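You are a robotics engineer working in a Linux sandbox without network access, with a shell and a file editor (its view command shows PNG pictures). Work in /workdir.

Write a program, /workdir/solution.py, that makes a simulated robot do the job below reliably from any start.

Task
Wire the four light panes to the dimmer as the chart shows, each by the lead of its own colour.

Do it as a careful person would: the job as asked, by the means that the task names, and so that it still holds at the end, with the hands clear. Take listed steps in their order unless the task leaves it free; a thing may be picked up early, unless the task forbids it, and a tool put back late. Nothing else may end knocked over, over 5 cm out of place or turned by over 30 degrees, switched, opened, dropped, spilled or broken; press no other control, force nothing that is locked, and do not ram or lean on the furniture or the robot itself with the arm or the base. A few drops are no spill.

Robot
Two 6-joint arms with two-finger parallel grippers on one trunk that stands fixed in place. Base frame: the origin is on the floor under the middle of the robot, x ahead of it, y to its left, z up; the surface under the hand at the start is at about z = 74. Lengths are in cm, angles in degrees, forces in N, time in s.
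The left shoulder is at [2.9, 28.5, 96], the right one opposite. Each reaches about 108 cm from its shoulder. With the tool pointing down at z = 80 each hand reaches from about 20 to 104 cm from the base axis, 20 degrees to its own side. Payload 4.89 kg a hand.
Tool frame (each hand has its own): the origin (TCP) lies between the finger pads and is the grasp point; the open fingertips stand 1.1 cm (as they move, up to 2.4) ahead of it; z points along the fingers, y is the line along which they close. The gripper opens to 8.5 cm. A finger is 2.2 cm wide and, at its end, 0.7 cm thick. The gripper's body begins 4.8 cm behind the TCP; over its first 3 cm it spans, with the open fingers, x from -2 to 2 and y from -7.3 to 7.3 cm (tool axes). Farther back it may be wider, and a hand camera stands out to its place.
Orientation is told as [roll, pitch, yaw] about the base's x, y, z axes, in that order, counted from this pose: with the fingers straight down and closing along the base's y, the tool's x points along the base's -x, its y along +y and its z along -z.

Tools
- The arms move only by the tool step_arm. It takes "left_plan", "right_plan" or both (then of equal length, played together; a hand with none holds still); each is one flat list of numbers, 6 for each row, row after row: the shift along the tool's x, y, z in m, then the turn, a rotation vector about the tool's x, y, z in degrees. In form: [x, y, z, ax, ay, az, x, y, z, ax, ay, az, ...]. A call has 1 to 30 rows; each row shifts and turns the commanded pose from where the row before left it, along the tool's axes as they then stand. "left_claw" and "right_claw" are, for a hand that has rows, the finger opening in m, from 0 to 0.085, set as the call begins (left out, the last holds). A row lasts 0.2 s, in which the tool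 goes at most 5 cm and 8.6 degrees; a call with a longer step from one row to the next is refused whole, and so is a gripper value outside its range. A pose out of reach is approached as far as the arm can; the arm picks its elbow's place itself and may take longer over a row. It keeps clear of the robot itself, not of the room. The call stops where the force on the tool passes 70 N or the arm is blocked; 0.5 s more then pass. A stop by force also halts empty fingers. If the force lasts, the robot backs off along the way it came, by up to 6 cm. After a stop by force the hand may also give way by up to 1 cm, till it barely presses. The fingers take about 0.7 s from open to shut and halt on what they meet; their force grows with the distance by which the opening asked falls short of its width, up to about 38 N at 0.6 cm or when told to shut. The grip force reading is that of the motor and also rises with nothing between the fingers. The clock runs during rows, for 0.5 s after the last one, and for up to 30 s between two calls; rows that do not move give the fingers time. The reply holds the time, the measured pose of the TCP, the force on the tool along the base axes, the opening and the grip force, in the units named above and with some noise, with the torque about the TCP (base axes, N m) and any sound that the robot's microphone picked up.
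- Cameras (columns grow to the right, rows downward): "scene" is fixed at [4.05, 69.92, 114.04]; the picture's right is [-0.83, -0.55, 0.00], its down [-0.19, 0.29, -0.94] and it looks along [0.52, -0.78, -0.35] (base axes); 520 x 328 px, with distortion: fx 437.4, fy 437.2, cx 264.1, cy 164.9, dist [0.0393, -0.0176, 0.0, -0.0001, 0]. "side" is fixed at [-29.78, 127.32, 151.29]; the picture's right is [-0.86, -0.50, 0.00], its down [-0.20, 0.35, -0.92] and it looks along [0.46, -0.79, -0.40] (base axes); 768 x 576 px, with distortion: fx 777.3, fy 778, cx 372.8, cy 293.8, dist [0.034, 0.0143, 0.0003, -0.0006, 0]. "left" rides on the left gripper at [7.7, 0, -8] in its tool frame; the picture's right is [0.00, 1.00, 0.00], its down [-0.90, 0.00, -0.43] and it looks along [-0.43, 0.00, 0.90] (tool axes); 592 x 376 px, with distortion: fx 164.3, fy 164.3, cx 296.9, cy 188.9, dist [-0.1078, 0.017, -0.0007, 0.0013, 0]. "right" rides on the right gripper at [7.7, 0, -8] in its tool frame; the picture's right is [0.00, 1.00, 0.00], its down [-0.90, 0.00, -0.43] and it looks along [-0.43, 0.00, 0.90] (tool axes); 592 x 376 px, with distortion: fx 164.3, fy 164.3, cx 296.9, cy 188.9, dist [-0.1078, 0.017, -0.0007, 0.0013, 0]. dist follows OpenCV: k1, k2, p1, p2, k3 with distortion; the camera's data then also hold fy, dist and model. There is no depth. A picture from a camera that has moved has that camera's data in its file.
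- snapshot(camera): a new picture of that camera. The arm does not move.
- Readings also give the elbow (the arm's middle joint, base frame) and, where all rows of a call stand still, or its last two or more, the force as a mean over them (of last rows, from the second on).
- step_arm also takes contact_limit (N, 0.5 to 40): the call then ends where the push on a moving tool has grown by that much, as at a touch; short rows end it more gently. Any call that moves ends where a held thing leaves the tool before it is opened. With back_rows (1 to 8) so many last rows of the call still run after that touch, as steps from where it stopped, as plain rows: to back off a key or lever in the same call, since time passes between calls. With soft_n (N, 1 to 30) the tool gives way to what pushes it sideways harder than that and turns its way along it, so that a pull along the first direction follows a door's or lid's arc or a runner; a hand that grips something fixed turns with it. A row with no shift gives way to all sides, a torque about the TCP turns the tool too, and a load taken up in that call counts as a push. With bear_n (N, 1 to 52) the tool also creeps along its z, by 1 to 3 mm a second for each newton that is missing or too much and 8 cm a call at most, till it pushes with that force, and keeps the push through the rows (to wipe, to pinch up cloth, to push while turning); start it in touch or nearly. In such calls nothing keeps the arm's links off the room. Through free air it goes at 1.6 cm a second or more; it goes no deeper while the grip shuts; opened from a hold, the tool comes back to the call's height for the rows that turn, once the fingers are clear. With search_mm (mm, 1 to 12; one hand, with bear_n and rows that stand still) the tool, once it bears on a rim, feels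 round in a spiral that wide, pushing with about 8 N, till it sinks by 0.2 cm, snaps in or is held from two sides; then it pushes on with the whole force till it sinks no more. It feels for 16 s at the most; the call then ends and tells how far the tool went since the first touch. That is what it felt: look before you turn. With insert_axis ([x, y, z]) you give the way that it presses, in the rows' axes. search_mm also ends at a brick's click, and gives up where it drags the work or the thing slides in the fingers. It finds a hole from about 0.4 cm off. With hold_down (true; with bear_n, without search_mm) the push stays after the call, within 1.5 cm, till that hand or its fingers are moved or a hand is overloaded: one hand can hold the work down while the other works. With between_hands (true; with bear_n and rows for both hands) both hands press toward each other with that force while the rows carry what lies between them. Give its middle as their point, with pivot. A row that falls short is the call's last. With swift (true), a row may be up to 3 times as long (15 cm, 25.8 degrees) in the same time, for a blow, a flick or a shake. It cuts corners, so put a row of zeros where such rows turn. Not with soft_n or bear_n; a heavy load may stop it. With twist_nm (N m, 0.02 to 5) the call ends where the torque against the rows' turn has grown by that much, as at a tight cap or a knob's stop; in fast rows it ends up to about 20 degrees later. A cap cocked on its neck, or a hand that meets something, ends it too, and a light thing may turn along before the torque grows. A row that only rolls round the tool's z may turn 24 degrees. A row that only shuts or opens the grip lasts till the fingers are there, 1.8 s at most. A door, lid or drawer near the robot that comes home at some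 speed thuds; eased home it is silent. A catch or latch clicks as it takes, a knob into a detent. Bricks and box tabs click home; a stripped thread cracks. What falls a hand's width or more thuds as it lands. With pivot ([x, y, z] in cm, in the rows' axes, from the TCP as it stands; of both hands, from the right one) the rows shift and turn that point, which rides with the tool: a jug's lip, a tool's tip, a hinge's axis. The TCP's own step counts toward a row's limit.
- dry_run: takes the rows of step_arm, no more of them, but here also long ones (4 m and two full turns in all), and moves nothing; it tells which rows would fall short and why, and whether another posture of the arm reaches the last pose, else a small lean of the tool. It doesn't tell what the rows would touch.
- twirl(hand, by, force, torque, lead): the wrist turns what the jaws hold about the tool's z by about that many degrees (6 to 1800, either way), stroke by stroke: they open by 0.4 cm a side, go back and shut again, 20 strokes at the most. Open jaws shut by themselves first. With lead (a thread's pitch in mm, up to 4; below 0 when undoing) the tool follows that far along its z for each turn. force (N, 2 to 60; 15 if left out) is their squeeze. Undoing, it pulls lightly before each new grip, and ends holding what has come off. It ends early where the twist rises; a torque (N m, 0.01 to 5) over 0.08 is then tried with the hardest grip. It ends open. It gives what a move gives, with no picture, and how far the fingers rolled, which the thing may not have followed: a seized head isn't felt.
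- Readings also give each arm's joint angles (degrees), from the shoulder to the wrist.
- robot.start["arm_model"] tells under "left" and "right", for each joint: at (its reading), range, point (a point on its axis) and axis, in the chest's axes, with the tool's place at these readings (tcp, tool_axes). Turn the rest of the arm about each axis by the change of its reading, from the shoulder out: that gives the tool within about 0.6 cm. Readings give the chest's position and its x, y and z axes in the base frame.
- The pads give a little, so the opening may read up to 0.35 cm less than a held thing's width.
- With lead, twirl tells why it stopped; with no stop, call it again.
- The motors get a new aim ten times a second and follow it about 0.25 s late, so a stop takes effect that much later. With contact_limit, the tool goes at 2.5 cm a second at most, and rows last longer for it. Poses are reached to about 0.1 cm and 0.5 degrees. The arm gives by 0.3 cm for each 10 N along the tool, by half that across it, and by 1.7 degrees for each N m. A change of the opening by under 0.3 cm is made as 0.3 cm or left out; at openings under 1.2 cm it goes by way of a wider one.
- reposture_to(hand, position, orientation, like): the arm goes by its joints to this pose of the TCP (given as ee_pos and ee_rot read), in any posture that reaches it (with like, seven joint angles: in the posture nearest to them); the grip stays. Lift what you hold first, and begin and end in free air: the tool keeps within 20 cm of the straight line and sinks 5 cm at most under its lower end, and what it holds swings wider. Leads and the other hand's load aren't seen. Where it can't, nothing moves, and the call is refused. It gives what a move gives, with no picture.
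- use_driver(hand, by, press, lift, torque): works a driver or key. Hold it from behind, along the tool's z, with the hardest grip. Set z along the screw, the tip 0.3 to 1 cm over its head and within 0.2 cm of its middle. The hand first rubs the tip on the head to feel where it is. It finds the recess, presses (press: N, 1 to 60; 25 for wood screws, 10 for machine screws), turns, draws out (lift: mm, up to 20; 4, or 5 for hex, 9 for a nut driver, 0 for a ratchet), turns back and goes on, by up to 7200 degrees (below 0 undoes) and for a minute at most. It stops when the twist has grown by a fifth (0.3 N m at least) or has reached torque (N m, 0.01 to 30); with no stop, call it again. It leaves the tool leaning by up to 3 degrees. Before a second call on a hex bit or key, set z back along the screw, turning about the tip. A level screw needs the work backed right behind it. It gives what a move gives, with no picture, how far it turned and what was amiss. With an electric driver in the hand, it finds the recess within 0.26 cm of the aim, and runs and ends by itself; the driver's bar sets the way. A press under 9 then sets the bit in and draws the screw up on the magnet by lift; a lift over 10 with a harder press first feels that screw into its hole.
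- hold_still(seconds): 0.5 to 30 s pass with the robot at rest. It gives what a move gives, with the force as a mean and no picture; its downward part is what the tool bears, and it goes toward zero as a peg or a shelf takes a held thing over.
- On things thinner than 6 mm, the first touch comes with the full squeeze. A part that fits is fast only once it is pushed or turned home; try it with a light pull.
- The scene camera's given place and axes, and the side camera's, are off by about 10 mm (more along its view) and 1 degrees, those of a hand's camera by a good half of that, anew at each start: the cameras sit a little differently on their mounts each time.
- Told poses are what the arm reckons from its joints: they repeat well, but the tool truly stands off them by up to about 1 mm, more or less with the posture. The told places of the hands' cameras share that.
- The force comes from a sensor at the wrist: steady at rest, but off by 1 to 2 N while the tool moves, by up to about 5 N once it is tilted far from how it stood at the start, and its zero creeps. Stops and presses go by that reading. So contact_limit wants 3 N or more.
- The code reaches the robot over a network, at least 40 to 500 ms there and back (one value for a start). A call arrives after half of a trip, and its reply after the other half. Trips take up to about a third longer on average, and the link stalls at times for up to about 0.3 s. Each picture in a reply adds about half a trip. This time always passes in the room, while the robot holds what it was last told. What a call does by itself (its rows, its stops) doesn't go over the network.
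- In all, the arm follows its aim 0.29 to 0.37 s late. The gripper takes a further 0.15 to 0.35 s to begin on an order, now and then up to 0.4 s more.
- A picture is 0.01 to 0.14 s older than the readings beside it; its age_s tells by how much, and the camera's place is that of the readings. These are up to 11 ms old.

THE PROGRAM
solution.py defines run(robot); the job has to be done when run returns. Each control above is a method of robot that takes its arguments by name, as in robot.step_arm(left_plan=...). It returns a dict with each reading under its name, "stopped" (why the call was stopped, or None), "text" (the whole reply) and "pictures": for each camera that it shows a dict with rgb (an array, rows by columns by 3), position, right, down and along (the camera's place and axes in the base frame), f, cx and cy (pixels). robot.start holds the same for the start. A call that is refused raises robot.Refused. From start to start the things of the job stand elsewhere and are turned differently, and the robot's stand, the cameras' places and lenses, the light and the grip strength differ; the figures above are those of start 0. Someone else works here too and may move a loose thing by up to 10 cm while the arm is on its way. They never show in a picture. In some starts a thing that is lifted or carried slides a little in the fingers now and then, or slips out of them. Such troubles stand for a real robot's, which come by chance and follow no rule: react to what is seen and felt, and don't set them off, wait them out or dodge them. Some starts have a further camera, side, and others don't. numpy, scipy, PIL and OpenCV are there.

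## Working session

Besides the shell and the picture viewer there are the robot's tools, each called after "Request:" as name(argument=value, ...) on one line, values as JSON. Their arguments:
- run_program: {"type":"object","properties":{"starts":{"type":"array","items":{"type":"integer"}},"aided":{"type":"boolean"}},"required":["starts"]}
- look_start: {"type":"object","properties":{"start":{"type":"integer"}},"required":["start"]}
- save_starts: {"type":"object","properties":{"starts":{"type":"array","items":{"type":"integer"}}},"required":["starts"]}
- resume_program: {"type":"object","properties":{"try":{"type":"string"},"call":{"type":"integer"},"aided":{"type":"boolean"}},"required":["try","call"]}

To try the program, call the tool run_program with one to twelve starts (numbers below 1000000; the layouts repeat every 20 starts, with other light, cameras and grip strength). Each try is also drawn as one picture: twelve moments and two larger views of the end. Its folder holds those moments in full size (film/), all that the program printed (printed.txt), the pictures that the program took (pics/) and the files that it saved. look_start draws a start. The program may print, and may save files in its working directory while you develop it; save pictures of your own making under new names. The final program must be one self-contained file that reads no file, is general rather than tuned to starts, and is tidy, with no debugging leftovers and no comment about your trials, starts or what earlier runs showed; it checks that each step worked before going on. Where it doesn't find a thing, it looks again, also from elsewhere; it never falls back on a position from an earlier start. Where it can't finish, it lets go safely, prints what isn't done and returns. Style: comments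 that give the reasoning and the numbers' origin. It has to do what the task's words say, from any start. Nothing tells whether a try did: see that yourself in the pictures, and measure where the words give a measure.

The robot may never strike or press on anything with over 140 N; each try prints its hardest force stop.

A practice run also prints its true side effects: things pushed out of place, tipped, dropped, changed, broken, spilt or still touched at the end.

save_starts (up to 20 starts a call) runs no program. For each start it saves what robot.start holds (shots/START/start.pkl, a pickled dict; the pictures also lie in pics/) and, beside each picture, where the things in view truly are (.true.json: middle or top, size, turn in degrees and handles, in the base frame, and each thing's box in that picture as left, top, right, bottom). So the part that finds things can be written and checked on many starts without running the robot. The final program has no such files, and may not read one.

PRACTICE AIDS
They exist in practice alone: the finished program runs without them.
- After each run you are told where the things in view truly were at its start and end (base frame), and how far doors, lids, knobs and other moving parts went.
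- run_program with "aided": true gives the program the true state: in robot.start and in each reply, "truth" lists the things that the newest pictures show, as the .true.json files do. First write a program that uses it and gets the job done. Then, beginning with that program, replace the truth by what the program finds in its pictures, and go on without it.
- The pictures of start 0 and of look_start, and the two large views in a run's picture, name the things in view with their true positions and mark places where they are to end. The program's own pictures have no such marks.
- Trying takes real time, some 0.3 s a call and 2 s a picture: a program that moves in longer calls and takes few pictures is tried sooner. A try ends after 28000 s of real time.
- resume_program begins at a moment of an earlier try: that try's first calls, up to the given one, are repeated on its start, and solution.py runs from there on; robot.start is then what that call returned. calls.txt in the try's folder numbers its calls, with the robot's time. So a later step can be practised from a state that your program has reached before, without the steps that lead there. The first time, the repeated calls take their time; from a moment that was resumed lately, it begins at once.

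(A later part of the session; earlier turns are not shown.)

```bash
cd /workdir; cat src/h_job.py
```

```text
# ---------------------------------------------------------------- the job

WIDE_OPEN = 8.5     # the fingers then hide the least of a picture
FEW_CORDS = 0.6     # less cord than this (cm) under the fingers is only blur from nearby
GENTLE_PULL = 4.5   # above the noise of a moving hand's force reading, below the 7 N at which a box slides

# Where the pin is tried (left, up). The hole takes it from 0.2 cm off, so steps of 0.27 leave no gaps;
# up and down come first, as that is how a plug shifts between the pads.
PROBES = [(0, 0), (0, 0.27), (0, -0.27), (0, 0.54), (0.23, 0.14), (-0.23, -0.14), (-0.23, 0.14), (0.23, -0.14), (0, -0.54)]

# A pin that binds in its socket is rocked by these (pitch, yaw, push). A plug may sit 8 degrees askew between the
# pads, but past a pitch of 3 the hand would meet a screen's frame. A plug latches at 12 to 17 N and may slide
# between the pads from 18 N on, so more than that is tried last.
ROCKING = [(pitch, yaw, 16.5) for pitch, yaw in ((-1.5, 0), (1.5, 0), (0, -1.5), (0, 1.5), (-3, 0), (3, 0),
                                                 (-5.5, 0), (0, -2.5), (0, 2.5), (-8, 0))]
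ROCKING += [(pitch, yaw, push) for push in (19.0, 22.0) for pitch, yaw in ((3, 0), (-7, 0), (0, -2), (0, 2), (-7, 0))]

# From where the table is pictured (x, distance from the middle, height); the later ones when a plug is not found.
OVERVIEWS = [(47, 14, 24), (38, 9, 22), (50, 26, 28), (55, 9, 28), (38, 26, 26)]


class Job(Rig):
    def __init__(self, robot):
        super().__init__(robot)
        self.wanted = []        # (box, socket index, colour) for all eight sockets
        self.doubtful = []      # (box, socket index) where a plug sits that may not be latched
        self.views = []         # the latest pictures: two of the boxes' fronts, then two from above
        self.plugs = {}         # the loose plugs in them, by colour
        self.held = None        # the grasp, while a plug is in a hand
        self.pull = GENTLE_PULL     # how hard that hand may pull at the cord; 0 once the cord has held it back
        self.holder = None      # the hand that presses on a box
        self.lifter = None      # the hand that holds a screen up
        self.shifts = 0         # how often a screen has been moved out of the way
        self.unchecked = []     # (box, colour) for each try that is left to draw a lead from under a box
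        self.tried = []         # the grasps that did not end in a socket, so that they are not simply repeated
        self.covered = set()    # the colours of which a plug looked clear from afar but not from near
        self.nearest = np.inf   # the least x at which a plug has been seen: the table reaches that far
        self.setbacks = collections.Counter()       # failed steps, by the lead's colour

    # ---- looking

    def station(self, hand, x, y, z, pitch=0):
        """A pose on this hand's side of the dimmer (before that is found: of the robot's middle)."""
        middle = self.boxes[0].middle[1] if self.boxes else 0.0
        return Pose([x, middle + self.arms[hand].side * y, TABLE_Z + z], [0, pitch, 0])

    def look_with_both(self, x, y, z, pitch=0):
        """Both hands go to like places on their own sides and take a picture."""
        def goal(hand):
            # Near its shoulder a hand cannot tip as far forward, and near a box it has to stay higher.
            poses = [self.station(hand, x, y, z + higher, pitch * share) for higher in (0, 5, 10) for share in (1.0, 0.8, 0.6)]
            return next((pose for pose in poses if self.room(hand, pose, WIDE_OPEN) > 1.0), poses[0])

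        # The hand that is farther over to the other side makes way first, unless the other hems it in.
        order = sorted(HANDS, key=lambda hand: self.arms[hand].side * (self.pose(hand).place - goal(hand).place)[1])
        for hand in order if self.route(order[0], goal(order[0]), WIDE_OPEN) else order[::-1]:
            self.travel(hand, goal(hand), WIDE_OPEN)
        return [self.look(hand) for hand in HANDS]

    def park(self, hand):
        if not self.pose(hand).is_near(self.arms[hand].parked, 1.0):
            self.travel(hand, self.arms[hand].parked, 0.0)

    def survey(self):
        """Find the boxes, calibrate both cameras on their rings, and read the chart."""
        self.move({hand: [self.pose(hand).at_height(max(self.pose(hand).place[2], OVER_SCREENS_Z + 3))] for hand in HANDS})
        self.look_with_both(44, 14, 28)     # a camera's first picture tells it the table's colour
        for x, y in ((41, 14), (36, 20), (44, 14), (32, 14)):
            self.boxes = []
            views = self.look_with_both(x, y, 17, -40)
            self.boxes = find_boxes(views) or []
            if self.boxes and self.calibrate(views):
                break
        else:
            raise Trouble("the dimmer and the screens were not found")
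        for hand, x, y, z in (("left", 46, 14, 32), ("right", 46, 14, 32), ("left", 52, 0, 36), ("right", 38, 0, 40)):
            self.park(other_hand(hand))
            self.travel(hand, self.station(hand, x, y, z, -70))
            order = read_chart(self.look(hand), self.boxes[0])
            if order:
                break
        else:
            raise Trouble("the chart could not be read")
        self.wanted = [(self.boxes[0], index, colour) for index, colour in enumerate(order)]
        self.wanted += [(box, index, colour) for box in self.boxes[1:] for index, colour in enumerate(box.kinds)]
        self.unchecked = [pair for pair in itertools.product(self.boxes, COLOURS) for _ in range(3)]

    def calibrate(self, views):
        """A camera's told mount is off by up to a centimetre. The rings stand still, so seeing them with
        the hand turned several ways shows that error. Tells whether the pictures then agree."""
        for hand in HANDS:
            self.park(other_hand(hand))
            for pitch, turn, distance, sight in ((-40, 0, 18, 30), (-40, -35, 20, 30), (-40, 35, 20, 30),
                                                 (-58, 0, 20, 22), (-15, 0, 19, 35)):
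                pose = viewing_pose(self.boxes[0].middle, [0, pitch, turn * self.arms[hand].side], distance, sight)
                if self.room(hand, pose, WIDE_OPEN) > 1.0:
                    self.travel(hand, pose, WIDE_OPEN)
                    views = views + [self.look(hand)]
        mounts = [camera.mount for camera in self.cameras.values()]
        for reach in (2.0, 0.6):    # first within the uncalibrated error, short of the next ring; then close by
            sightings = sight_rings(views, self.boxes, reach)
            if len(sightings) < 24:
                return False
            misses = adjust(sightings, self.boxes, mounts)
        seen = {(box, index) for _, box, index, _ in sightings}
        return len(seen) == 8 and np.percentile(misses, 80) < 1.0

    def follow_box(self, box, views):
        """Bring a box's pose up to date, as it may have been moved. Tells whether its rings were seen."""
        score, found = max((search_box(view, box.kinds, box) for view in views), key=lambda result: result[0])
        if score > CLEAR_BOX and (np.linalg.norm(found.middle - box.middle) > 1.5 or abs(found.yaw - box.yaw) > 12):
            box.middle, box.yaw = found.middle, found.yaw
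        sightings = sight_rings(views, [box], 1.5)
        if sightings:
            adjust(sightings, [box], yaw_doubt=3.0)
        return bool(sightings)

    def look_over(self, overview):
        """Picture the boxes and the table, and check what is in each socket."""
        self.views = self.look_with_both(self.boxes[0].middle[0] - 16, 14, 17, -40)
        for box in self.boxes:
            self.follow_box(box, self.views)
        self.views += self.look_with_both(*overview)
        self.doubtful = []
        for box, index, colour in self.wanted:
            # A cord may hide a plug from one camera, or pass for one, so what is believed changes only if all agree.
            seen = {plug_in_socket(view, box, index, colour) for view in self.views
                    if view.shows(view.project(box.at(-2.0, box.offsets[index])))}
            if index in box.plugged and seen == {False} and self.ring_shows(box, index):
                del box.plugged[index]
            elif index not in box.plugged and seen == {True} and not self.ring_shows(box, index):
                box.plugged[index] = colour
                self.doubtful.append((box, index))
        for colour in COLOURS:
            plugs = loose_plugs(self.views, colour, self.boxes) if self.open_sockets(colour) else []
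            self.plugs[colour] = [plug for plug in plugs if plug.score > SURE_PLUG or self.among_leads(plug.middle)]
            self.nearest = min([self.nearest] + [plug.middle[0] for plug in plugs if plug.score > CLEAR_PLUG])

    def ring_shows(self, box, index):
        """Whether the socket looks empty from the front; from above, a plug may pass for the ring."""
        return any(match_ring(view, box.kinds[index], box.socket(index), box.yaw, 1.0) is not None for view in self.views[:2])

    # ---- choosing

    def open_sockets(self, colour=None):
        return [(box, index) for box, index, wanted in self.wanted if index not in box.plugged and colour in (None, wanted)]

    def among_leads(self, place):
        """Whether this place is in front of the row of boxes; other things stand beyond its ends."""
        return abs(place[1] - self.boxes[0].middle[1]) < 30

    def pairings(self, plugs, sockets):
        """Each of a lead's loose plugs with its socket. A lead lies as a U; its left end has to go to
        the socket on the left, or the cord gets a loop and is then barely long enough."""
        if len(plugs) == 2:
            left = unit(plugs[0].heading + 90) + unit(plugs[1].heading + 90)
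            plugs = sorted(plugs, key=lambda plug: plug.middle @ left)
            sockets = sorted(sockets, key=lambda socket: socket[0].socket(socket[1])[1])
        return zip(plugs, sockets)

    def grasp_for(self, plug, socket):
        """The square grasp for that socket if the plug lies free; else one that serves to lay it free, or None."""
        square, choices = None, []
        if socket:
            cords = Cords(self.views, self.boxes, plug.middle, 7.0, plug)
            square, choices = square_grasp(self.arms, self.boxes, plug, socket), body_grasps(cords, plug)
            in_the_way = max(cords.under(plug.middle + 0.2 * unit(plug.heading), plug.heading, 1.7, OPENING / 2 + 0.7))
            if square and in_the_way < FEW_CORDS and not any(map(square.is_like, self.tried)):
                return square
        choices = [*choices, *cord_grasps(Cords(self.views, self.boxes, plug.middle, 13.0), plug)]
        return cheapest_grasp(self.arms, self.boxes, choices, self.tried) or square

    def choose(self, least_score):
        """The next grasp, or None if no plug is seen that can be taken. Where a lead has too few plugs in
        plain view, what fits a plug by more than `least_score` is taken for a covered one."""
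        choices = []
        for colour, plugs in self.plugs.items():
            sockets = self.open_sockets(colour)
            clear = [plug for plug in plugs if plug.score > (SURE_PLUG if colour in self.covered else CLEAR_PLUG)][:len(sockets)]
            covered = [(plug, None) for plug in plugs[len(clear):] if plug.score > least_score]
            for plug, socket in [*self.pairings(clear, sockets), *covered[:2 * (len(clear) < len(sockets))]]:
                # Plugs near the boxes go first, before seated leads come to lie over them. A lead's end for the
                # screen goes before its other end, which opens the U; once begun, the lead is finished, and a
                # plug that has been laid free is taken at once. A lead that has given trouble waits, and
                # so does a plug that has been taken before and is still in the same place.
                rank = 3 * self.setbacks[colour] - plug.middle[0] / 2 - 3 * (len(sockets) == 1)
                rank += 2 * sum(last.plug.colour == colour and np.linalg.norm(last.plug.middle - plug.middle) < 3
                                for last in self.tried)
                if socket:
                    rank -= 3 * (not socket[0].is_dimmer)
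                    rank -= 10 * any(last.plug.colour == colour and not last.socket for last in self.tried[-1:])
                choices.append((rank + (0 if socket else 10 * (1 - plug.score)), plug, socket))
        grasps = (self.grasp_for(plug, socket) for _, plug, socket in sorted(choices, key=lambda choice: choice[0]))
        return next(filter(None, grasps), None)

    def free_spots(self, grasp, miss):
        """Poses in which to lay the held plug down, the best first: on bare table well clear of the boxes, within
        the lead's length, and turned so that the plug can then be taken squarely. `miss` tells by how much a
        place falls short of where the plug should go; without it, it stays near the hand."""
        here, colour = self.pose(grasp.hand), grasp.plug.colour
        cords = Cords(self.views, self.boxes, here.place, 22.0, None if grasp.by_cord else grasp.plug)
        seated = [box.socket(index) for box, index, wanted in self.wanted if wanted == colour and index in box.plugged]
        # A lead is 60 cm long. But where a plug is only guessed at, the cord may have been taken anywhere.
        leashes = [(socket, 38 if grasp.plug.score > CLEAR_PLUG else np.linalg.norm(grasp.pose.place - socket) + 2) for socket in seated]
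        choices = []
        for dx, dy, turn in itertools.product(np.arange(-18, 19, 2.0), np.arange(-18, 19, 2.0), (0, 40, -40, 80, -80)):
            turned = here.angles[2] + turn - grasp.pose.angles[2]
            pose = Pose(here.at_height(grasp.pose.place[2]).place + [dx, dy, 0], grasp.pose.angles + [0, 0, turned])
            to_plug = Rotation.from_euler("z", turned, degrees=True).apply(grasp.plug.middle - grasp.pose.place)
            plug, shift = Plug(colour, pose.place + to_plug, grasp.plug.heading + turned, 1.0), pose.place - grasp.pose.place
            clear = min((box.middle - plug.middle) @ unit(box.yaw) for box in self.boxes
                        if box.is_dimmer or abs((plug.middle - box.middle) @ unit(box.yaw + 90)) < box.width / 2 + 7)
            # A cord can only pull, so then the hand has to go ahead of the plug, by more than the slack.
            follows = not grasp.by_cord or (shift @ unit(plug.heading) < -5 and shift @ unit(grasp.plug.heading) < 0)
            if follows and clear > 10 and plug.middle[0] > self.nearest and self.among_leads(plug.middle) \
                    and all(np.linalg.norm(pose.place - socket) < length for socket, length in leashes):
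                cost = miss(plug.middle) / 2 if miss else np.hypot(dx, dy) / 8
                choices.append((cost + abs(turn) / 40 + max(cords.under(plug.middle, plug.heading, 4.0, 3.5)) / 2, plug, pose))
        for _, plug, pose in sorted(choices, key=lambda choice: choice[0]):
< truncated lines 222-325 >
...box that stands on a cord would be dragged along, so one hand sees to the box
        while the other draws the lead out. Tells whether there was room for both."""
        helper = "left" if place[1] > self.boxes[0].middle[1] else "right"

        def help_for(grasp):
            balls = None if grasp.hand == helper else way_down(self.arms[grasp.hand], grasp.pose, grasp.opening)
            poses = [] if balls is None else helping_poses(box, place)
            return next((pose for pose in poses if self.room(helper, pose, 0.0 if box.is_dimmer else FRAME_OPENING, balls) > 0.4), None)

        # The plug nearer to that place is on the strand that runs farther under the box.
        choices = [(cost + np.linalg.norm(plug.middle - place) / 5, grasp) for plug in self.plugs[colour] if plug.score > CLEAR_PLUG
                   for cost, grasp in body_grasps(Cords(self.views, self.boxes, plug.middle, 7.0, plug), plug) if help_for(grasp)]
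        grasp = cheapest_grasp(self.arms, self.boxes, choices, self.tried)
        if grasp is None:
            return False
        self.take(grasp)
        self.pull = 0.0     # should the helper fail, the plug stays here
        pose = help_for(grasp)
        if box.is_dimmer:
            self.travel(helper, pose, 0.0, contact_limit=8)
            self.move({helper: [pose.shifted(1.3 * unit(box.yaw))]}, step=0.3, contact_limit=5)
            self.pull = 12.0    # twice the friction under half of its weight
            aim = grasp.plug.middle - 12 * unit(box.yaw)        # straight away from the fingertips
            self.put_down(lambda spot: np.linalg.norm(spot - aim))
            self.park(helper)
        else:
            self.lift_screen(helper, box, pose)
            self.pull = GENTLE_PULL
            self.put_down(lambda spot: -np.linalg.norm(spot - place))       # the farther away, the more cord comes out
        return True

    def lift_screen(self, hand, screen, pose):
        """Take a screen by its frame and raise it by a few cords' thickness."""
        self.travel(hand, pose.at_height(OVER_SCREENS_Z), FRAME_OPENING)
        self.lifter = hand
        if self.move({hand: [pose]}, rest=1, contact_limit=5):
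            raise Trouble("the screen's frame is not where it was expected")
        self.grip(hand, 0.0)
        if abs(self.gap(hand) - FRAME_THICKNESS) > 0.5:
            raise Trouble("the fingers did not take the screen's frame")
        # The foot's weight lies in front of the frame, so the foot swings back by some 0.15 cm; the hand makes up for that.
        self.move({hand: [pose.shifted(1.4 * UP - 0.15 * unit(screen.yaw))]}, step=0.3, rest=2)
        if self.force(hand)[2] > -6:        # half of its weight
            raise Trouble("the screen did not come up")

    def make_way(self, box, index):
        """If a screen's frame leaves the hand no room at this socket, set the screen a little back and aside.
        Tells whether it did. Two such shifts in all keep it well within 5 cm of its place."""
        hand = plugging_hand(box, index)
        arm = self.arms[hand]
        way = way_in(arm, box, index, arm.side * max(ROLLS))
        for screen in self.boxes[1:]:
            if screen is not box and way is not None and room_to_boxes(way, [screen]) < 0.4 and self.shifts < 2:
                self.park(other_hand(hand))
                for pose in helping_poses(screen, None):
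                    if self.room(hand, pose, FRAME_OPENING) > 0.4:
                        self.shifts += 1
                        self.lift_screen(hand, screen, pose)
                        away = 1.3 * unit(screen.yaw) + arm.side * 1.0 * unit(screen.yaw + 90)
                        self.move({hand: [self.pose(hand).shifted(away)]}, step=0.3, contact_limit=5)
                        return True
        return False

    def release_screen(self):
        hand, self.lifter = self.lifter, None
        if self.gap(hand) < FRAME_OPENING - 1:
            self.move({hand: [self.pose(hand).at_height(TABLE_Z + FRAME_HEIGHT - 0.6)]}, step=0.2, contact_limit=5)
            self.grip(hand, FRAME_OPENING)
        self.move({hand: [self.pose(hand).at_height(OVER_SCREENS_Z)]}, step=1.5)

    # ---- plugging in

    def face_socket(self, box, index, distance):
        """Pictures of the socket by the hand that holds the plug, one after the other. The hand tips forward,
        which brings the box out from behind the fingers, and stands aside, or the cord would hide the ring."""
        hand = self.held.hand
        for aside in self.arms[hand].side * np.array([2.5, -2.5, 6.0]):
            for pitch, turn in itertools.product((-30, -20, -42), (0, 25, -25)):
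                pose = viewing_pose(box.socket(index), [0, pitch, box.yaw + turn], distance, aside=aside)
                if self.room(hand, pose, OPENING) > 0.8 and self.route(hand, pose, 0.0):
                    self.carry(hand, pose)
                    yield self.look(hand)
                    break

    def hold_box(self, box, index):
        """The other hand presses the box onto the table with its shut fingertips, and leaves the push on.
        Gives the roll that keeps the plugging hand clear of it."""
        hand = plugging_hand(box, index)
        hold = best_hold(self.arms, self.boxes, box, index, hand)
        if hold is None:
            raise Trouble("there is no room to hold the box")
        holder, (pose, roll) = other_hand(hand), hold
        self.travel(holder, pose.at_height(max(pose.place[2] + 3, TRAVEL_Z)), 0.0)
        self.holder = holder
        if self.move({holder: [pose.shifted(0.8 * UP)]}, contact_limit=6) \
                or not self.move({holder: [pose.shifted(-0.6 * UP)]}, step=0.2, contact_limit=4):
            raise Trouble("the box's top is not where it was expected")
        idle, press = self.force(holder), dict(bear_n=HOLD_FORCE, hold_down=True, insert_axis=(-pose.axes[2]).tolist())
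        self.move({holder: []}, rest=5, **press)
        # As it bends, the arm also shoves the box on with 5 to 14 N, which would add to the plug's push.
        # So it is drawn back until it pulls against that push instead.
        shove = (self.force(holder) - idle - HOLD_PULL * unit(box.yaw)) * [1, 1, 0]
        self.move({holder: [self.pose(holder).shifted(ARM_GIVE * shove)]}, step=0.25, rest=3, **press)
        if self.force(holder)[2] < 0.7 * HOLD_FORCE:
            raise Trouble("the hold did not build up")
        return roll

    def release_box(self):
        holder, self.holder = self.holder, None
        self.move({holder: [self.pose(holder).shifted(4.5 * UP)]}, step=1.5)

    def depth(self, box):
        """How deep the held plug's pin is behind the box's front."""
        pose = self.pose(self.held.hand)
        return (pose.place + pose.axes @ [-PIN_REACH, 0.0, PLUG_DROP] - box.middle) @ unit(box.yaw)

    def find_hole(self, box, index, roll):
        """Feel for the socket with the held plug's pin, and leave the pin part way in."""
        hand = self.held.hand
        self.carry(hand, plugging_pose(box, index, -0.8, roll))
        for left, up in PROBES:
            ready = plugging_pose(box, index, -0.5, roll).shifted(left * unit(box.yaw + 90) + up * UP)
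            self.move({hand: [ready]}, step=0.5, contact_limit=12)
            self.settle(hand, ready)
            # A pin slides in with up to 7 N; on the box's front the push rises at once.
            self.move({hand: [ready.shifted(1.5 * unit(box.yaw))]}, step=0.12, contact_limit=11)
            if self.gap(hand) < self.held.gaps[0] / 2:
                raise Trouble("the plug slipped out")
            if self.depth(box) > 0.45:
                return
            self.move({hand: [ready]}, step=0.5)
        raise Trouble("the pin did not find the socket")

    def push_home(self, box, index):
        """Push the plug on in small steps until its latch is heard, then let go with both hands."""
        hand, inward = self.held.hand, unit(box.yaw)
        roll, pitch, turn, rocking = self.pose(hand).angles[0], 0.0, 0.0, list(ROCKING)
        pin = np.array([0.5 - PIN_REACH, 0.0, PLUG_DROP])       # the middle of its part in the socket, in the tool's axes
        for _ in range(45):
            if self.heard("snap") or not rocking or self.depth(box) > PIN_LENGTH + 0.8:
                break
            here, push = self.pose(hand), -self.force(hand) @ inward
            pitch, turn, wanted = rocking.pop(0) if push > 14.5 else (pitch, turn, 18.0)     # what has eased it is kept
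            goal = Pose(here.place + here.axes @ pin, [roll, pitch, box.yaw + turn])
            # The arm gives by 0.05 cm for each newton at the pin. Yielding to the side also keeps the pin from binding.
            shift = np.clip(0.05 * (wanted - push), -0.1, 0.17) * inward + 0.008 * (self.force(hand) + push * inward)
            if self.move({hand: [goal.shifted(shift - goal.axes @ pin)]}, step=0.1, rest=1):
                break
        if not self.heard("snap"):
            self.move({hand: []}, rest=5)       # the latch may still be creeping over
        if not self.heard("snap"):
            # The first move only takes the bend out of the arm.
            self.move({hand: [Pose(self.pose(hand).place - 1.2 * inward, [roll, 0, box.yaw])]}, step=0.2)
            self.move({hand: [self.pose(hand).shifted(-(self.depth(box) + 1.8) * inward)]}, step=0.3)
            raise Trouble("the plug did not latch")
        box.plugged[index], self.held = self.held.plug.colour, None
        self.grip(hand, OPENING)
        self.move({hand: [self.pose(hand).shifted(-2.5 * self.pose(hand).axes[:, 2])]}, step=1.0)
        self.release_box()
        self.move({hand: [self.pose(hand).shifted(2.3 * UP - 3 * inward)]})

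    def plug_in(self, box, index):
        """Bring the held plug to its socket, have the other hand hold the box, and plug it in."""
        # With the camera 26 cm off, the hand is still clear of a box that has been moved 10 cm towards it.
        if not any(self.follow_box(box, [view]) for view in self.face_socket(box, index, 26.0)):
            raise Trouble("the socket is not in view")
        roll = self.hold_box(box, index)
        # Only now does the box stand as it will for the push.
        for view in self.face_socket(box, index, 19.5):
            sightings = sight_rings([view], [box], 1.2)
            if any(seen == index for _, _, seen, _ in sightings):
                adjust(sightings, [box], yaw_doubt=1.5)
                break
        self.find_hole(box, index, roll)
        self.push_home(box, index)

    def press_again(self, box, index):
        """Take a plug where it hangs in its socket, and latch it."""
        hand, colour = plugging_hand(box, index), box.plugged.pop(index)
        self.park(other_hand(hand))
        self.travel(hand, plugging_pose(box, index, -8.0).at_height(TRAVEL_Z + 3), OPENING)
        roll = self.hold_box(box, index)
        pose = plugging_pose(box, index, PIN_LENGTH - 0.9, roll)      # it stands out by 0.4 cm to its whole pin
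        self.travel(hand, pose.shifted(-3 * pose.axes[:, 2]), OPENING)
        if self.move({hand: [pose]}, step=0.5, contact_limit=6):
            raise Trouble("something is in the way of the fingers")
        below = box.at(-12.0, box.offsets[index], PLUG_RADIUS - SOCKET_HEIGHT)      # where to lay it if it has to come out
        self.shut_on(Grasp(Plug(colour, below, box.yaw, 1.0), hand, Pose([*below[:2], GRASP_Z], [0, 0, box.yaw])))
        self.push_home(box, index)

    # ---- the whole

    def let_go(self):
        """Free the box and lay down the plug, whichever is in hand, and lift the fingers clear."""
        if self.lifter:
            self.release_screen()
        if self.holder:
            self.release_box()
        if self.held:
            with contextlib.suppress(Trouble):      # the plug has to go down even if the other hand cannot make room
                self.park(other_hand(self.held.hand))
            self.put_down()
        for hand in HANDS:
            if self.pose(hand).place[2] < TRAVEL_Z - 1:
                self.move({hand: [self.pose(hand).at_height(TRAVEL_Z)]})

    def wire(self):
        """Look, do the next thing, and look again, until every plug is seen in its socket."""
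        misses = 0      # looks in a row that showed no plug to take
        colour = None   # of the lead in hand
        for _ in range(100):
            try:
                self.let_go()
                if colour and not self.pull:        # its cord held the hand back, so it may yet be caught under a box
                    self.unchecked += [(box, colour) for box in self.boxes if colour not in box.plugged.values()]
                colour = None
                self.look_over(OVERVIEWS[misses % len(OVERVIEWS)])
                if self.free_a_lead():
                    continue
                if self.doubtful:
                    self.press_again(*self.doubtful[0])
                    continue
                if not self.open_sockets():
                    return
                grasp = self.choose(0.5 if misses < 2 else 0.0)
                misses = 0 if grasp else misses + 1
                if grasp is None:
                    raise Trouble("no plug was found that can be taken")
                if grasp.socket and self.make_way(*grasp.socket):
                    continue
                colour = grasp.plug.colour
                self.take(grasp)
                if grasp.socket:
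                    self.plug_in(*grasp.socket)
                    self.tried.remove(grasp)
            except Trouble:
                self.setbacks[colour] += 1
                if sum(self.setbacks.values()) > 25:
                    raise
                self.stand_clear()
        raise Trouble("the leads could not be laid free")

    def stand_clear(self):
        """Let go of everything and take both hands up and away, as far as that can be done safely."""
        with contextlib.suppress(Trouble):
            self.let_go()
        # The hand that is farther over to the other side goes first; if the other is in its way, it tries again.
        for hand in 2 * sorted(HANDS, key=lambda hand: self.arms[hand].side * self.pose(hand).place[1]):
            with contextlib.suppress(Trouble):
                self.park(hand)

    def report(self):
        undone = [f"the {colour} lead in " + (f"dimmer socket {index + 1}" if box.is_dimmer else "its pane's socket")
                  for box, index, colour in self.wanted if index not in box.plugged or (box, index) in self.doubtful]
        if not self.wanted:
            print("Not done: nothing has been wired.")
        else:
            print("Not done: " + "; ".join(undone) + "." if undone else "All four panes are wired as the chart shows.")


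def run(robot):
    job = Job(robot)
    try:
        job.survey()
        job.wire()
    except Trouble as trouble:
        print("Giving up:", trouble)
    job.stand_clear()
    job.report()
```

```bash
cd /workdir; sed -n 218,330p src/h_job.py
```

```text
                    and all(np.linalg.norm(pose.place - socket) < length for socket, length in leashes):
                cost = miss(plug.middle) / 2 if miss else np.hypot(dx, dy) / 8
                choices.append((cost + abs(turn) / 40 + max(cords.under(plug.middle, plug.heading, 4.0, 3.5)) / 2, plug, pose))
        for _, plug, pose in sorted(choices, key=lambda choice: choice[0]):
            if room_for_grasp(self.arms, grasp.hand, self.boxes, pose, grasp.opening) > 0.5 \
                    and all(square_grasp(self.arms, self.boxes, plug, socket) for socket in self.open_sockets(colour)):
                yield pose

    # ---- handling a plug

    def take(self, grasp):
        """Look at the plug again on the way down, as it may have been moved, and shut the fingers on it."""
        hand = grasp.hand
        self.tried.append(grasp)
        self.park(other_hand(hand))
        self.travel(hand, grasp.pose.shifted(8.5 * UP), grasp.opening)
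        if grasp.by_cord:
            self.covered.discard(grasp.plug.colour)
        else:
            grasp = self.aim(grasp)
        if grasp.socket:
            self.move({hand: [grasp.pose.shifted(4 * UP)]}, rest=1, contact_limit=6)
            grasp = self.aim(grasp)
        above = grasp.pose.shifted(0.8 * UP)
        if self.move({hand: [above]}, rest=1, contact_limit=6):
            raise Trouble("something is in the way of the fingers")
        self.settle(hand, above)
        if self.move({hand: [grasp.pose]}, step=0.2, contact_limit=4):
            if not self.pose(hand).is_near(grasp.pose, 0.35):
                raise Trouble("the fingers did not get down to the plug")
            # A fingertip stands on a cord, and would pinch it against the table in shutting.
            self.move({hand: [self.pose(hand).shifted(0.15 * UP)]}, rest=1)
        self.shut_on(grasp)

    def aim(self, grasp):
        """The grasp again, from a new picture of its plug."""
        view, old = self.look(grasp.hand), grasp.plug
        plug = fit_plug(view, old.colour, old.middle, old.heading + np.arange(-12, 12.1, 1.5), 0.8, 0.05)
        if plug.score < CLEAR_PLUG:
            self.covered.add(plug.colour)
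            raise Trouble("the plug is covered, or not where it was")
        if not grasp.socket:
            return Grasp(plug, grasp.hand, grasp.pose.shifted(plug.middle - old.middle), grasp.opening, grasp.gaps)
        again = square_grasp(self.arms, self.boxes, plug, grasp.socket)
        if again is None or abs(again.pose.angles[2] - grasp.pose.angles[2]) > 45:
            raise Trouble("the plug cannot be taken squarely after all")
        return again

    def shut_on(self, grasp):
        """Shut the fingers, and open them again if they meet nothing, or a cord along with the plug."""
        self.grip(grasp.hand, 0.0)
        gap = self.gap(grasp.hand)
        if not grasp.gaps[0] < gap < grasp.gaps[1]:
            self.grip(grasp.hand, grasp.opening)
            raise Trouble(f"the fingers shut to {gap} cm, which is not the plug's width")
        self.held, self.pull = grasp, GENTLE_PULL

    def carry(self, hand, goal):
        """Travel with a plug, and give way if a cord pulls. Tilting the hand changes the force reading
        too, by 1 N in 9 degrees, so the way is cut into pieces that turn it no more than that."""
        route, steps, first = self.route(hand, goal, 0.0), [self.pose(hand)], 0
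        if route is None:
            raise Trouble(f"the {hand} hand has no free way")
        for pose in route:
            steps += steps[-1].towards(pose, 2.0)
        for last, pose in enumerate(steps):
            if pose is steps[-1] or np.linalg.norm((pose.angles - steps[first].angles) * [1, 1, 0.25]) > 7:
                if self.move({hand: steps[first + 1:last + 1]}, contact_limit=self.pull or GENTLE_PULL):
                    reached = min(range(first, last + 1), key=lambda k: np.linalg.norm(steps[k].place - self.pose(hand).place))
                    self.move({hand: steps[max(0, reached - 3):reached][::-1]})
                    self.pull = 0.0
                    raise Trouble("a cord holds the hand back")
                first = last
        if self.gap(hand) < self.held.gaps[0] / 2:
            raise Trouble("the plug slipped out")

    def put_down(self, miss=None):
        """Lay the held plug on a free spot; if a cord does not let it get there, then right here or where it came from."""
        grasp, hand = self.held, self.held.hand
        free = list(itertools.islice(self.free_spots(grasp, miss), 1)) if self.pull else []
        for spot in [*free, None, grasp.pose]:
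            here = self.pose(hand)
            spot = spot or Pose([*here.place[:2], grasp.pose.place[2]], [*grasp.pose.angles[:2], here.angles[2]])
            if self.gap(hand) > grasp.gaps[0] / 2 and spot.place[0] > min(self.nearest, grasp.pose.place[0]) - 2:
                try:
                    self.carry(hand, spot.shifted(1.2 * UP))
                except Trouble:
                    continue
                self.move({hand: [spot.shifted(0.1 * UP)]}, step=0.2, contact_limit=4)
                break
        self.held = None
        self.grip(hand, max(grasp.opening, self.gap(hand) + 1.0))

    # ---- a box in the way

    def free_a_lead(self):
        """Draw a lead from under a box, and tell whether there was one. A cord cannot
        slide under a box, so what has been seen to lie free is not checked again."""
        while self.unchecked:
            box, colour = self.unchecked.pop(0)
            # The far camera sees too little of a cord in a box's shade.
            place = runs_under(min(self.views[2:], key=lambda view: np.linalg.norm(view.place - box.middle)), box, colour)
            if place is not None and self.draw_out(box, colour, place):
                return True
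        return False

    def draw_out(self, box, colour, place):
        """A box that stands on a cord would be dragged along, so one hand sees to the box
        while the other draws the lead out. Tells whether there was room for both."""
        helper = "left" if place[1] > self.boxes[0].middle[1] else "right"

        def help_for(grasp):
            balls = None if grasp.hand == helper else way_down(self.arms[grasp.hand], grasp.pose, grasp.opening)
```

```bash
cd /workdir; cat src/a_head.py src/b_view.py src/c_rings.py
```

```text
"""Wire four light panes to a dimmer with two arms.

The hand cameras find the socket rings and are calibrated on them; the chart
gives the order of the colours. Each plug is then picked off the table and
pushed into its socket by one hand while the other hand holds the box down.
Lengths are in cm, angles in degrees and forces in N, all in the base frame
unless said otherwise.
"""
import collections
import contextlib
import functools
import itertools

import cv2
import numpy as np
from scipy.optimize import least_squares
from scipy.spatial.transform import Rotation

HANDS = ("left", "right")
UP = np.array([0.0, 0.0, 1.0])

# The things of the job, measured on their pictures and by touch.
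TABLE_Z = 74.0
SOCKET_HEIGHT = 4.27            # every socket's middle above the table
BOX_HEIGHT, BOX_DEPTH = 6.6, 9.0    # the dimmer, and the foot of a screen
FRAME_HEIGHT, FRAME_FROM, FRAME_THICKNESS = 19.8, 5.6, 1.4      # a screen's frame: its top; its front behind the foot's
DIMMER_WIDTH, SCREEN_WIDTH = 19.6, 21.6
DIMMER_PITCH, SCREEN_PITCH = 4.6, 10.2      # from one socket to the next
PLUG_RADIUS, BODY_LENGTH, PIN_LENGTH, RELIEF_LENGTH = 0.55, 2.6, 1.4, 1.0

# Hue (degrees in the chroma plane, the table counting as white) and usual chroma of the four colours.
COLOURS = {"red": (28.0, 0.30), "amber": (60.0, 0.28), "green": (167.0, 0.20), "blue": (-105.0, 0.30)}


def unit(degrees):
    """The level unit vector with this heading."""
    return np.array([np.cos(np.radians(degrees)), np.sin(np.radians(degrees)), 0.0])


def wrap(degrees):
    return (degrees + 180.0) % 360.0 - 180.0


def attitude(roll, pitch, yaw):
    """The tool's axes (columns) for an orientation as the robot tells it."""
    return Rotation.from_euler("xyz", [roll, pitch, yaw], degrees=True).as_matrix() @ np.diag([-1.0, 1.0, -1.0])


# ---------------------------------------------------------------- pictures

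class Camera:
    """What is learnt about a hand camera: the error of its told mount (shift and turn in its own
    axes), and the colour in which it sees the bare table."""

    def __init__(self):
        self.mount = np.zeros(6)
        self.white = None


class View:
    """One picture of a hand camera."""

    FREE_ROWS = 200     # the gripper fills the picture from about here down

    def __init__(self, picture, camera):
        self.picture, self.camera = picture, camera
        self.axes = np.array([picture["right"], picture["down"], picture["along"]], float)
        self.told_place = np.array(picture["position"], float)
        self.rgb = np.asarray(picture["rgb"], np.float32)
        self._features = {}
        if camera.white is None:
            camera.white = self.table_colour()

    @property
    def place(self):
        return self.told_place + self.camera.mount[:3] @ self.axes

    def project(self, points):
        """Pixels (column, row) of points; those behind or far beside the lens get -1000."""
        mount = self.camera.mount
        turn = Rotation.from_rotvec(mount[3:], degrees=True).as_matrix()
        q = ((points - self.told_place) @ self.axes.T - mount[:3]) @ turn
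        depth = np.maximum(q[..., 2], 0.5)
        x, y = q[..., 0] / depth, q[..., 1] / depth
        k1, k2, p1, p2, k3 = self.picture["dist"]
        r2 = x * x + y * y
        gain = 1 + r2 * (k1 + r2 * (k2 + r2 * k3))
        column = self.picture["f"] * (x * gain + 2 * p1 * x * y + p2 * (r2 + 2 * x * x)) + self.picture["cx"]
        row = self.picture["fy"] * (y * gain + p1 * (r2 + 2 * y * y) + 2 * p2 * x * y) + self.picture["cy"]
        return np.where(((q[..., 2] > 0.5) & (r2 < 7))[..., None], np.stack([column, row], -1), -1000.0)

    def shows(self, pixels, rows=FREE_ROWS):
        return ((pixels[..., 0] > 1) & (pixels[..., 0] < self.rgb.shape[1] - 2)
                & (pixels[..., 1] > 1) & (pixels[..., 1] < rows))

    @staticmethod
    def sample(image, pixels):
        """The image's values at a two-dimensional array of pixels."""
        return cv2.remap(image, pixels.astype(np.float32), None, cv2.INTER_LINEAR)

    def table_colour(self):
        """Dividing by this cancels the camera's brightness and cast. A camera's first picture is mostly
        bare table, so the median of the lighter half leaves out leads, boxes and shadows."""
        x, y = np.meshgrid(np.arange(26.0, 56.0, 0.7), np.arange(-36.0, 36.0, 0.7))
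        pixels = self.project(np.stack([x, y, np.full_like(x, TABLE_Z)], -1))
        seen = self.sample(self.rgb, pixels)[self.shows(pixels)]
        light = seen.sum(1)
        return np.median(seen[light >= np.median(light)], axis=0)

    def chroma(self):
        """Each pixel's chroma as a complex number whose angle is the hue; shade leaves it unchanged."""
        if "chroma" not in self._features:
            r, g, b = np.moveaxis(self.rgb / self.camera.white, -1, 0)
            total = r + g + b + 0.1     # the 0.1 keeps the grain of black areas from counting as colour
            self._features["chroma"] = ((r - g) + 1.155j * ((r + g) / 2 - b)) / total
        return self._features["chroma"]

    def feature(self, kind):
        """How much each pixel is of this kind ("white" or a colour): about 0 for no, 1 for yes."""
        if kind not in self._features:
            if kind == "white":
                image = (self.rgb / self.camera.white).mean(-1)
            else:
                hue, usual = COLOURS[kind]
                chroma = self.chroma() * np.exp(-1j * np.radians(hue))
                # Red and amber are only 32 degrees apart, so their share falls to nothing 22 degrees off.
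                strict = 2.5 if kind in ("red", "amber") else 1.0
                image = np.clip((chroma.real - strict * np.maximum(np.abs(chroma.imag) - 0.015, 0)) / usual, 0, 1.2)
            self._features[kind] = image.astype(np.float32)
        return self._features[kind]


# ---------------------------------------------------------------- the dimmer and the screens

CLEAR_BOX = 0.3     # a box in plain view scores 0.4 to 0.85 in the search, anything else under 0.3


class Box:
    """The dimmer or a screen. `middle` lies on its front between the sockets, `yaw` is the way
    in which plugs go in, and `kinds` are its rings from the robot's left to its right."""

    def __init__(self, kinds, middle, yaw):
        self.kinds, self.middle, self.yaw = kinds, np.array(middle, float), yaw
        self.is_dimmer = len(kinds) == 4
        self.width = DIMMER_WIDTH if self.is_dimmer else SCREEN_WIDTH
        pitch = DIMMER_PITCH if self.is_dimmer else SCREEN_PITCH
        self.offsets = pitch * ((len(kinds) - 1) / 2 - np.arange(len(kinds)))
        self.plugged = {}       # socket index -> colour of the plug in it

    def at(self, behind, left, up=0.0):
        """A point told from the middle of the front."""
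        return self.middle + behind * unit(self.yaw) + left * unit(self.yaw + 90) + up * UP

    def socket(self, index):
        return self.at(0.0, self.offsets[index])


def ring_radii(kind):
    """A ring's inner and outer radius."""
    return (0.55, 0.85) if kind == "white" else (0.55, 1.05)


def ring_image(view, kind):
    """An image in which rings of this kind stand out from the front that they are printed on."""
    if kind == "white":
        return view.feature(kind)
    # The wood is of nearly the hue of red and amber, so a soft measure of likeness is used here.
    hue, usual = COLOURS[kind]
    chroma = view.chroma() * np.exp(-1j * np.radians(hue))
    return ((chroma.real - np.abs(chroma.imag)) / usual).astype(np.float32)


def socket_map(view, kind, plug, xs, ys):
    """For each place (x, y) at the sockets' height: how clearly a socket that faces the robot shows
    there, by its ring or, if `plug` names a colour, by the plug in it."""
    x, y = np.meshgrid(xs, ys, indexing="ij")
    centres = np.stack([x, y, np.full_like(x, TABLE_Z + SOCKET_HEIGHT)], -1)
    # Over a ring's width the projection is as good as linear.
    middle = view.project(centres)
    across = view.project(centres + [0.0, 1.0, 0.0]) - middle
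    upward = view.project(centres + UP) - middle
    if plug:
        body = [view.sample(view.feature(plug), view.project(centres - [out, 0.0, 0.0]) + aside * across)
                for out, aside in itertools.product((0.6, 1.3, 2.0), (-0.3, 0.3))]
        clear = 0.4 * np.sort(body, axis=0)[1]      # 0.4 is a usual ring's contrast
    else:
        image = ring_image(view, kind)
        inner, outer = ring_radii(kind)
        contrasts = []
        for angle in np.radians(np.arange(0, 360, 30)):
            spoke = np.cos(angle) * across + np.sin(angle) * upward
            on, inside, outside = (view.sample(image, middle + radius * spoke)
                                   for radius in ((inner + outer) / 2, 0.3 * inner, outer + 0.4))
            contrasts.append(on - np.maximum(inside, outside))
        clear = np.sort(contrasts, axis=0)[2:6].mean(0)     # a cord may hide a spoke or two
    whole = view.shows(middle + 1.3 * upward, View.FREE_ROWS + 10) & view.shows(middle - 1.3 * upward)
    return np.where(whole, np.maximum(clear, 0), 0).astype(np.float32)


def match_ring(view, kind, centre, yaw, reach):
    """The pixel of the empty ring within `reach` of `centre`, or None."""
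    step = 0.04
    inner, outer = ring_radii(kind)
    half = int((outer + 0.35) / step)
    radius = step * np.hypot(*np.mgrid[-half:half + 1, -half:half + 1])
    pixel = np.linalg.norm(centre - view.place) / view.picture["f"]
    template = cv2.GaussianBlur(((radius > inner) & (radius < outer)).astype(np.float32), (0, 0), 0.7 * pixel / step)
    n = half + int(reach / step)
    down, aside = step * np.mgrid[-n:n + 1, -n:n + 1]
    pixels = view.project(centre + aside[..., None] * unit(yaw + 90) - down[..., None] * UP)
    fit = cv2.matchTemplate(view.sample(ring_image(view, kind), pixels), template, cv2.TM_CCOEFF_NORMED)
    i, j = np.unravel_index(np.argmax(fit), fit.shape)
    whole = view.shows(pixels[i:i + 2 * half + 1:half, j:j + 2 * half + 1:half], View.FREE_ROWS + 15).all()
    if fit[i, j] < 0.7 or not whole or not (0 < i < len(fit) - 1 and 0 < j < len(fit) - 1):
        return None
    di, dj = ((a - c) / (2 * (a - 2 * b + c)) for a, b, c in (fit[i - 1:i + 2, j], fit[i, j - 1:j + 2]))
    return view.project(centre + step * ((j + dj + half - n) * unit(yaw + 90) - (i + di + half - n) * UP))


def search_box(view, kinds, known=None, maps=None):
    """The best fitting pose of a box with these rings, as (score, Box). A `known` box is looked for, with its
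    plugs, only 13 cm round its last place: nobody moves a thing by more than 10. `maps` keeps the work done."""
    dx, dy = 0.25, 0.12     # the view is less sharp in depth
    xs, ys = np.arange(38.0, 78.0, dx), np.arange(-52.0, 52.0, dy)
    maps = {} if maps is None else maps
    box = Box(kinds, [0, 0, TABLE_Z + SOCKET_HEIGHT], 0.0)
    keys = [(kind, known and known.plugged.get(index)) for index, kind in enumerate(kinds)]
    for key in set(keys) - set(maps):
        # The root evens out strong and faint rings; widening the peaks allows for the camera's error.
        maps[key] = cv2.GaussianBlur(cv2.dilate(np.sqrt(socket_map(view, *key, xs, ys)), np.ones((3, 5))), (0, 0), 1.0)
    allowed = np.hypot(xs[:, None] - known.middle[0], ys[None, :] - known.middle[1]) < 13 if known else 1.0
    best = (0.0, None)
    for yaw, scale in itertools.product(np.arange(-44, 45, 2.0) + (known.yaw if known else 0.0), (0.94, 1.0, 1.06)):
        shifted = []
        for key, offset in zip(keys, box.offsets):
            x, y, _ = scale * offset * unit(yaw + 90)
            shift = np.float32([[1, 0, -y / dy], [0, 1, -x / dx]])
            shifted.append(cv2.warpAffine(maps[key], shift, (len(ys), len(xs)), flags=cv2.INTER_NEAREST))
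        score = (0.7 * np.min(shifted, axis=0) + 0.3 * np.mean(shifted, axis=0)) * allowed
        i, j = np.unravel_index(np.argmax(score), score.shape)
        if score[i, j] > best[0]:
            best = (float(score[i, j]), Box(kinds, [xs[i], ys[j], box.middle[2]], float(yaw)))
    return best


def find_boxes(views):
    """The dimmer and the two screens, whichever colours share a screen; None if one is not seen clearly."""
    maps = [{} for _ in views]

    def best_of(orders):
        return max((search_box(view, kinds, maps=done) for kinds in orders for view, done in zip(views, maps)),
                   key=lambda found: found[0])

    screens = {pair: best_of([pair, pair[::-1]]) for pair in itertools.combinations(COLOURS, 2)}
    choices = [[screens[a], screens[b]] for a, b in itertools.combinations(screens, 2) if not set(a) & set(b)]
    found = [best_of([("white",) * 4])] + max(choices, key=lambda two: two[0][0] + two[1][0])
    return [box for _, box in found] if min(score for score, _ in found) > CLEAR_BOX else None


def sight_rings(views, boxes, reach):
    """All the empty rings that these views show near their expected places: (view, box, index, pixel)."""
    sightings = []
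    for view, box in itertools.product(views, boxes):
        for index, kind in enumerate(box.kinds):
            to_camera = view.place - box.socket(index)
            distance = np.linalg.norm(to_camera)
            # Rings that are far off or seen at a glancing angle are only a few pixels across.
            if index not in box.plugged and distance < 45 and -to_camera @ unit(box.yaw) > 0.4 * distance:
                pixel = match_ring(view, kind, box.socket(index), box.yaw, reach)
                if pixel is not None:
                    sightings.append((view, box, index, pixel))
    return sightings


def adjust(sightings, boxes, mounts=(), yaw_doubt=20.0):
    """Fit the boxes' poses, and these camera mounts, to the sightings. Gives the misses in pixels."""
    def place(values):
        for k, box in enumerate(boxes):
            box.middle, box.yaw = values[4 * k:4 * k + 3].copy(), values[4 * k + 3]
        for k, mount in enumerate(mounts):
            mount[:] = values[4 * len(boxes) + 6 * k:][:6]

    def misses():
        return np.array([view.project(box.socket(index)) - pixel for view, box, index, pixel in sightings])

    def residuals(values):
        place(values)
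        miss = misses() / 0.3       # rings are matched to about 0.3 pixels; outliers count for less
        miss /= (1 + (miss ** 2).sum(1, keepdims=True) / 9) ** 0.25
        return np.concatenate([miss.ravel(), (values - expected) / doubt])

    start = np.concatenate([[*box.middle, box.yaw] for box in boxes] + list(mounts))
    expected = np.concatenate([[*box.middle[:2], TABLE_Z + SOCKET_HEIGHT, box.yaw] for box in boxes]
                              + [np.zeros(6)] * len(mounts))
    doubt = np.array([5.0, 5.0, 0.07, yaw_doubt] * len(boxes) + [0.6] * 6 * len(mounts))
    place(least_squares(residuals, start, x_scale=doubt).x)
    return np.linalg.norm(misses(), axis=1)
```

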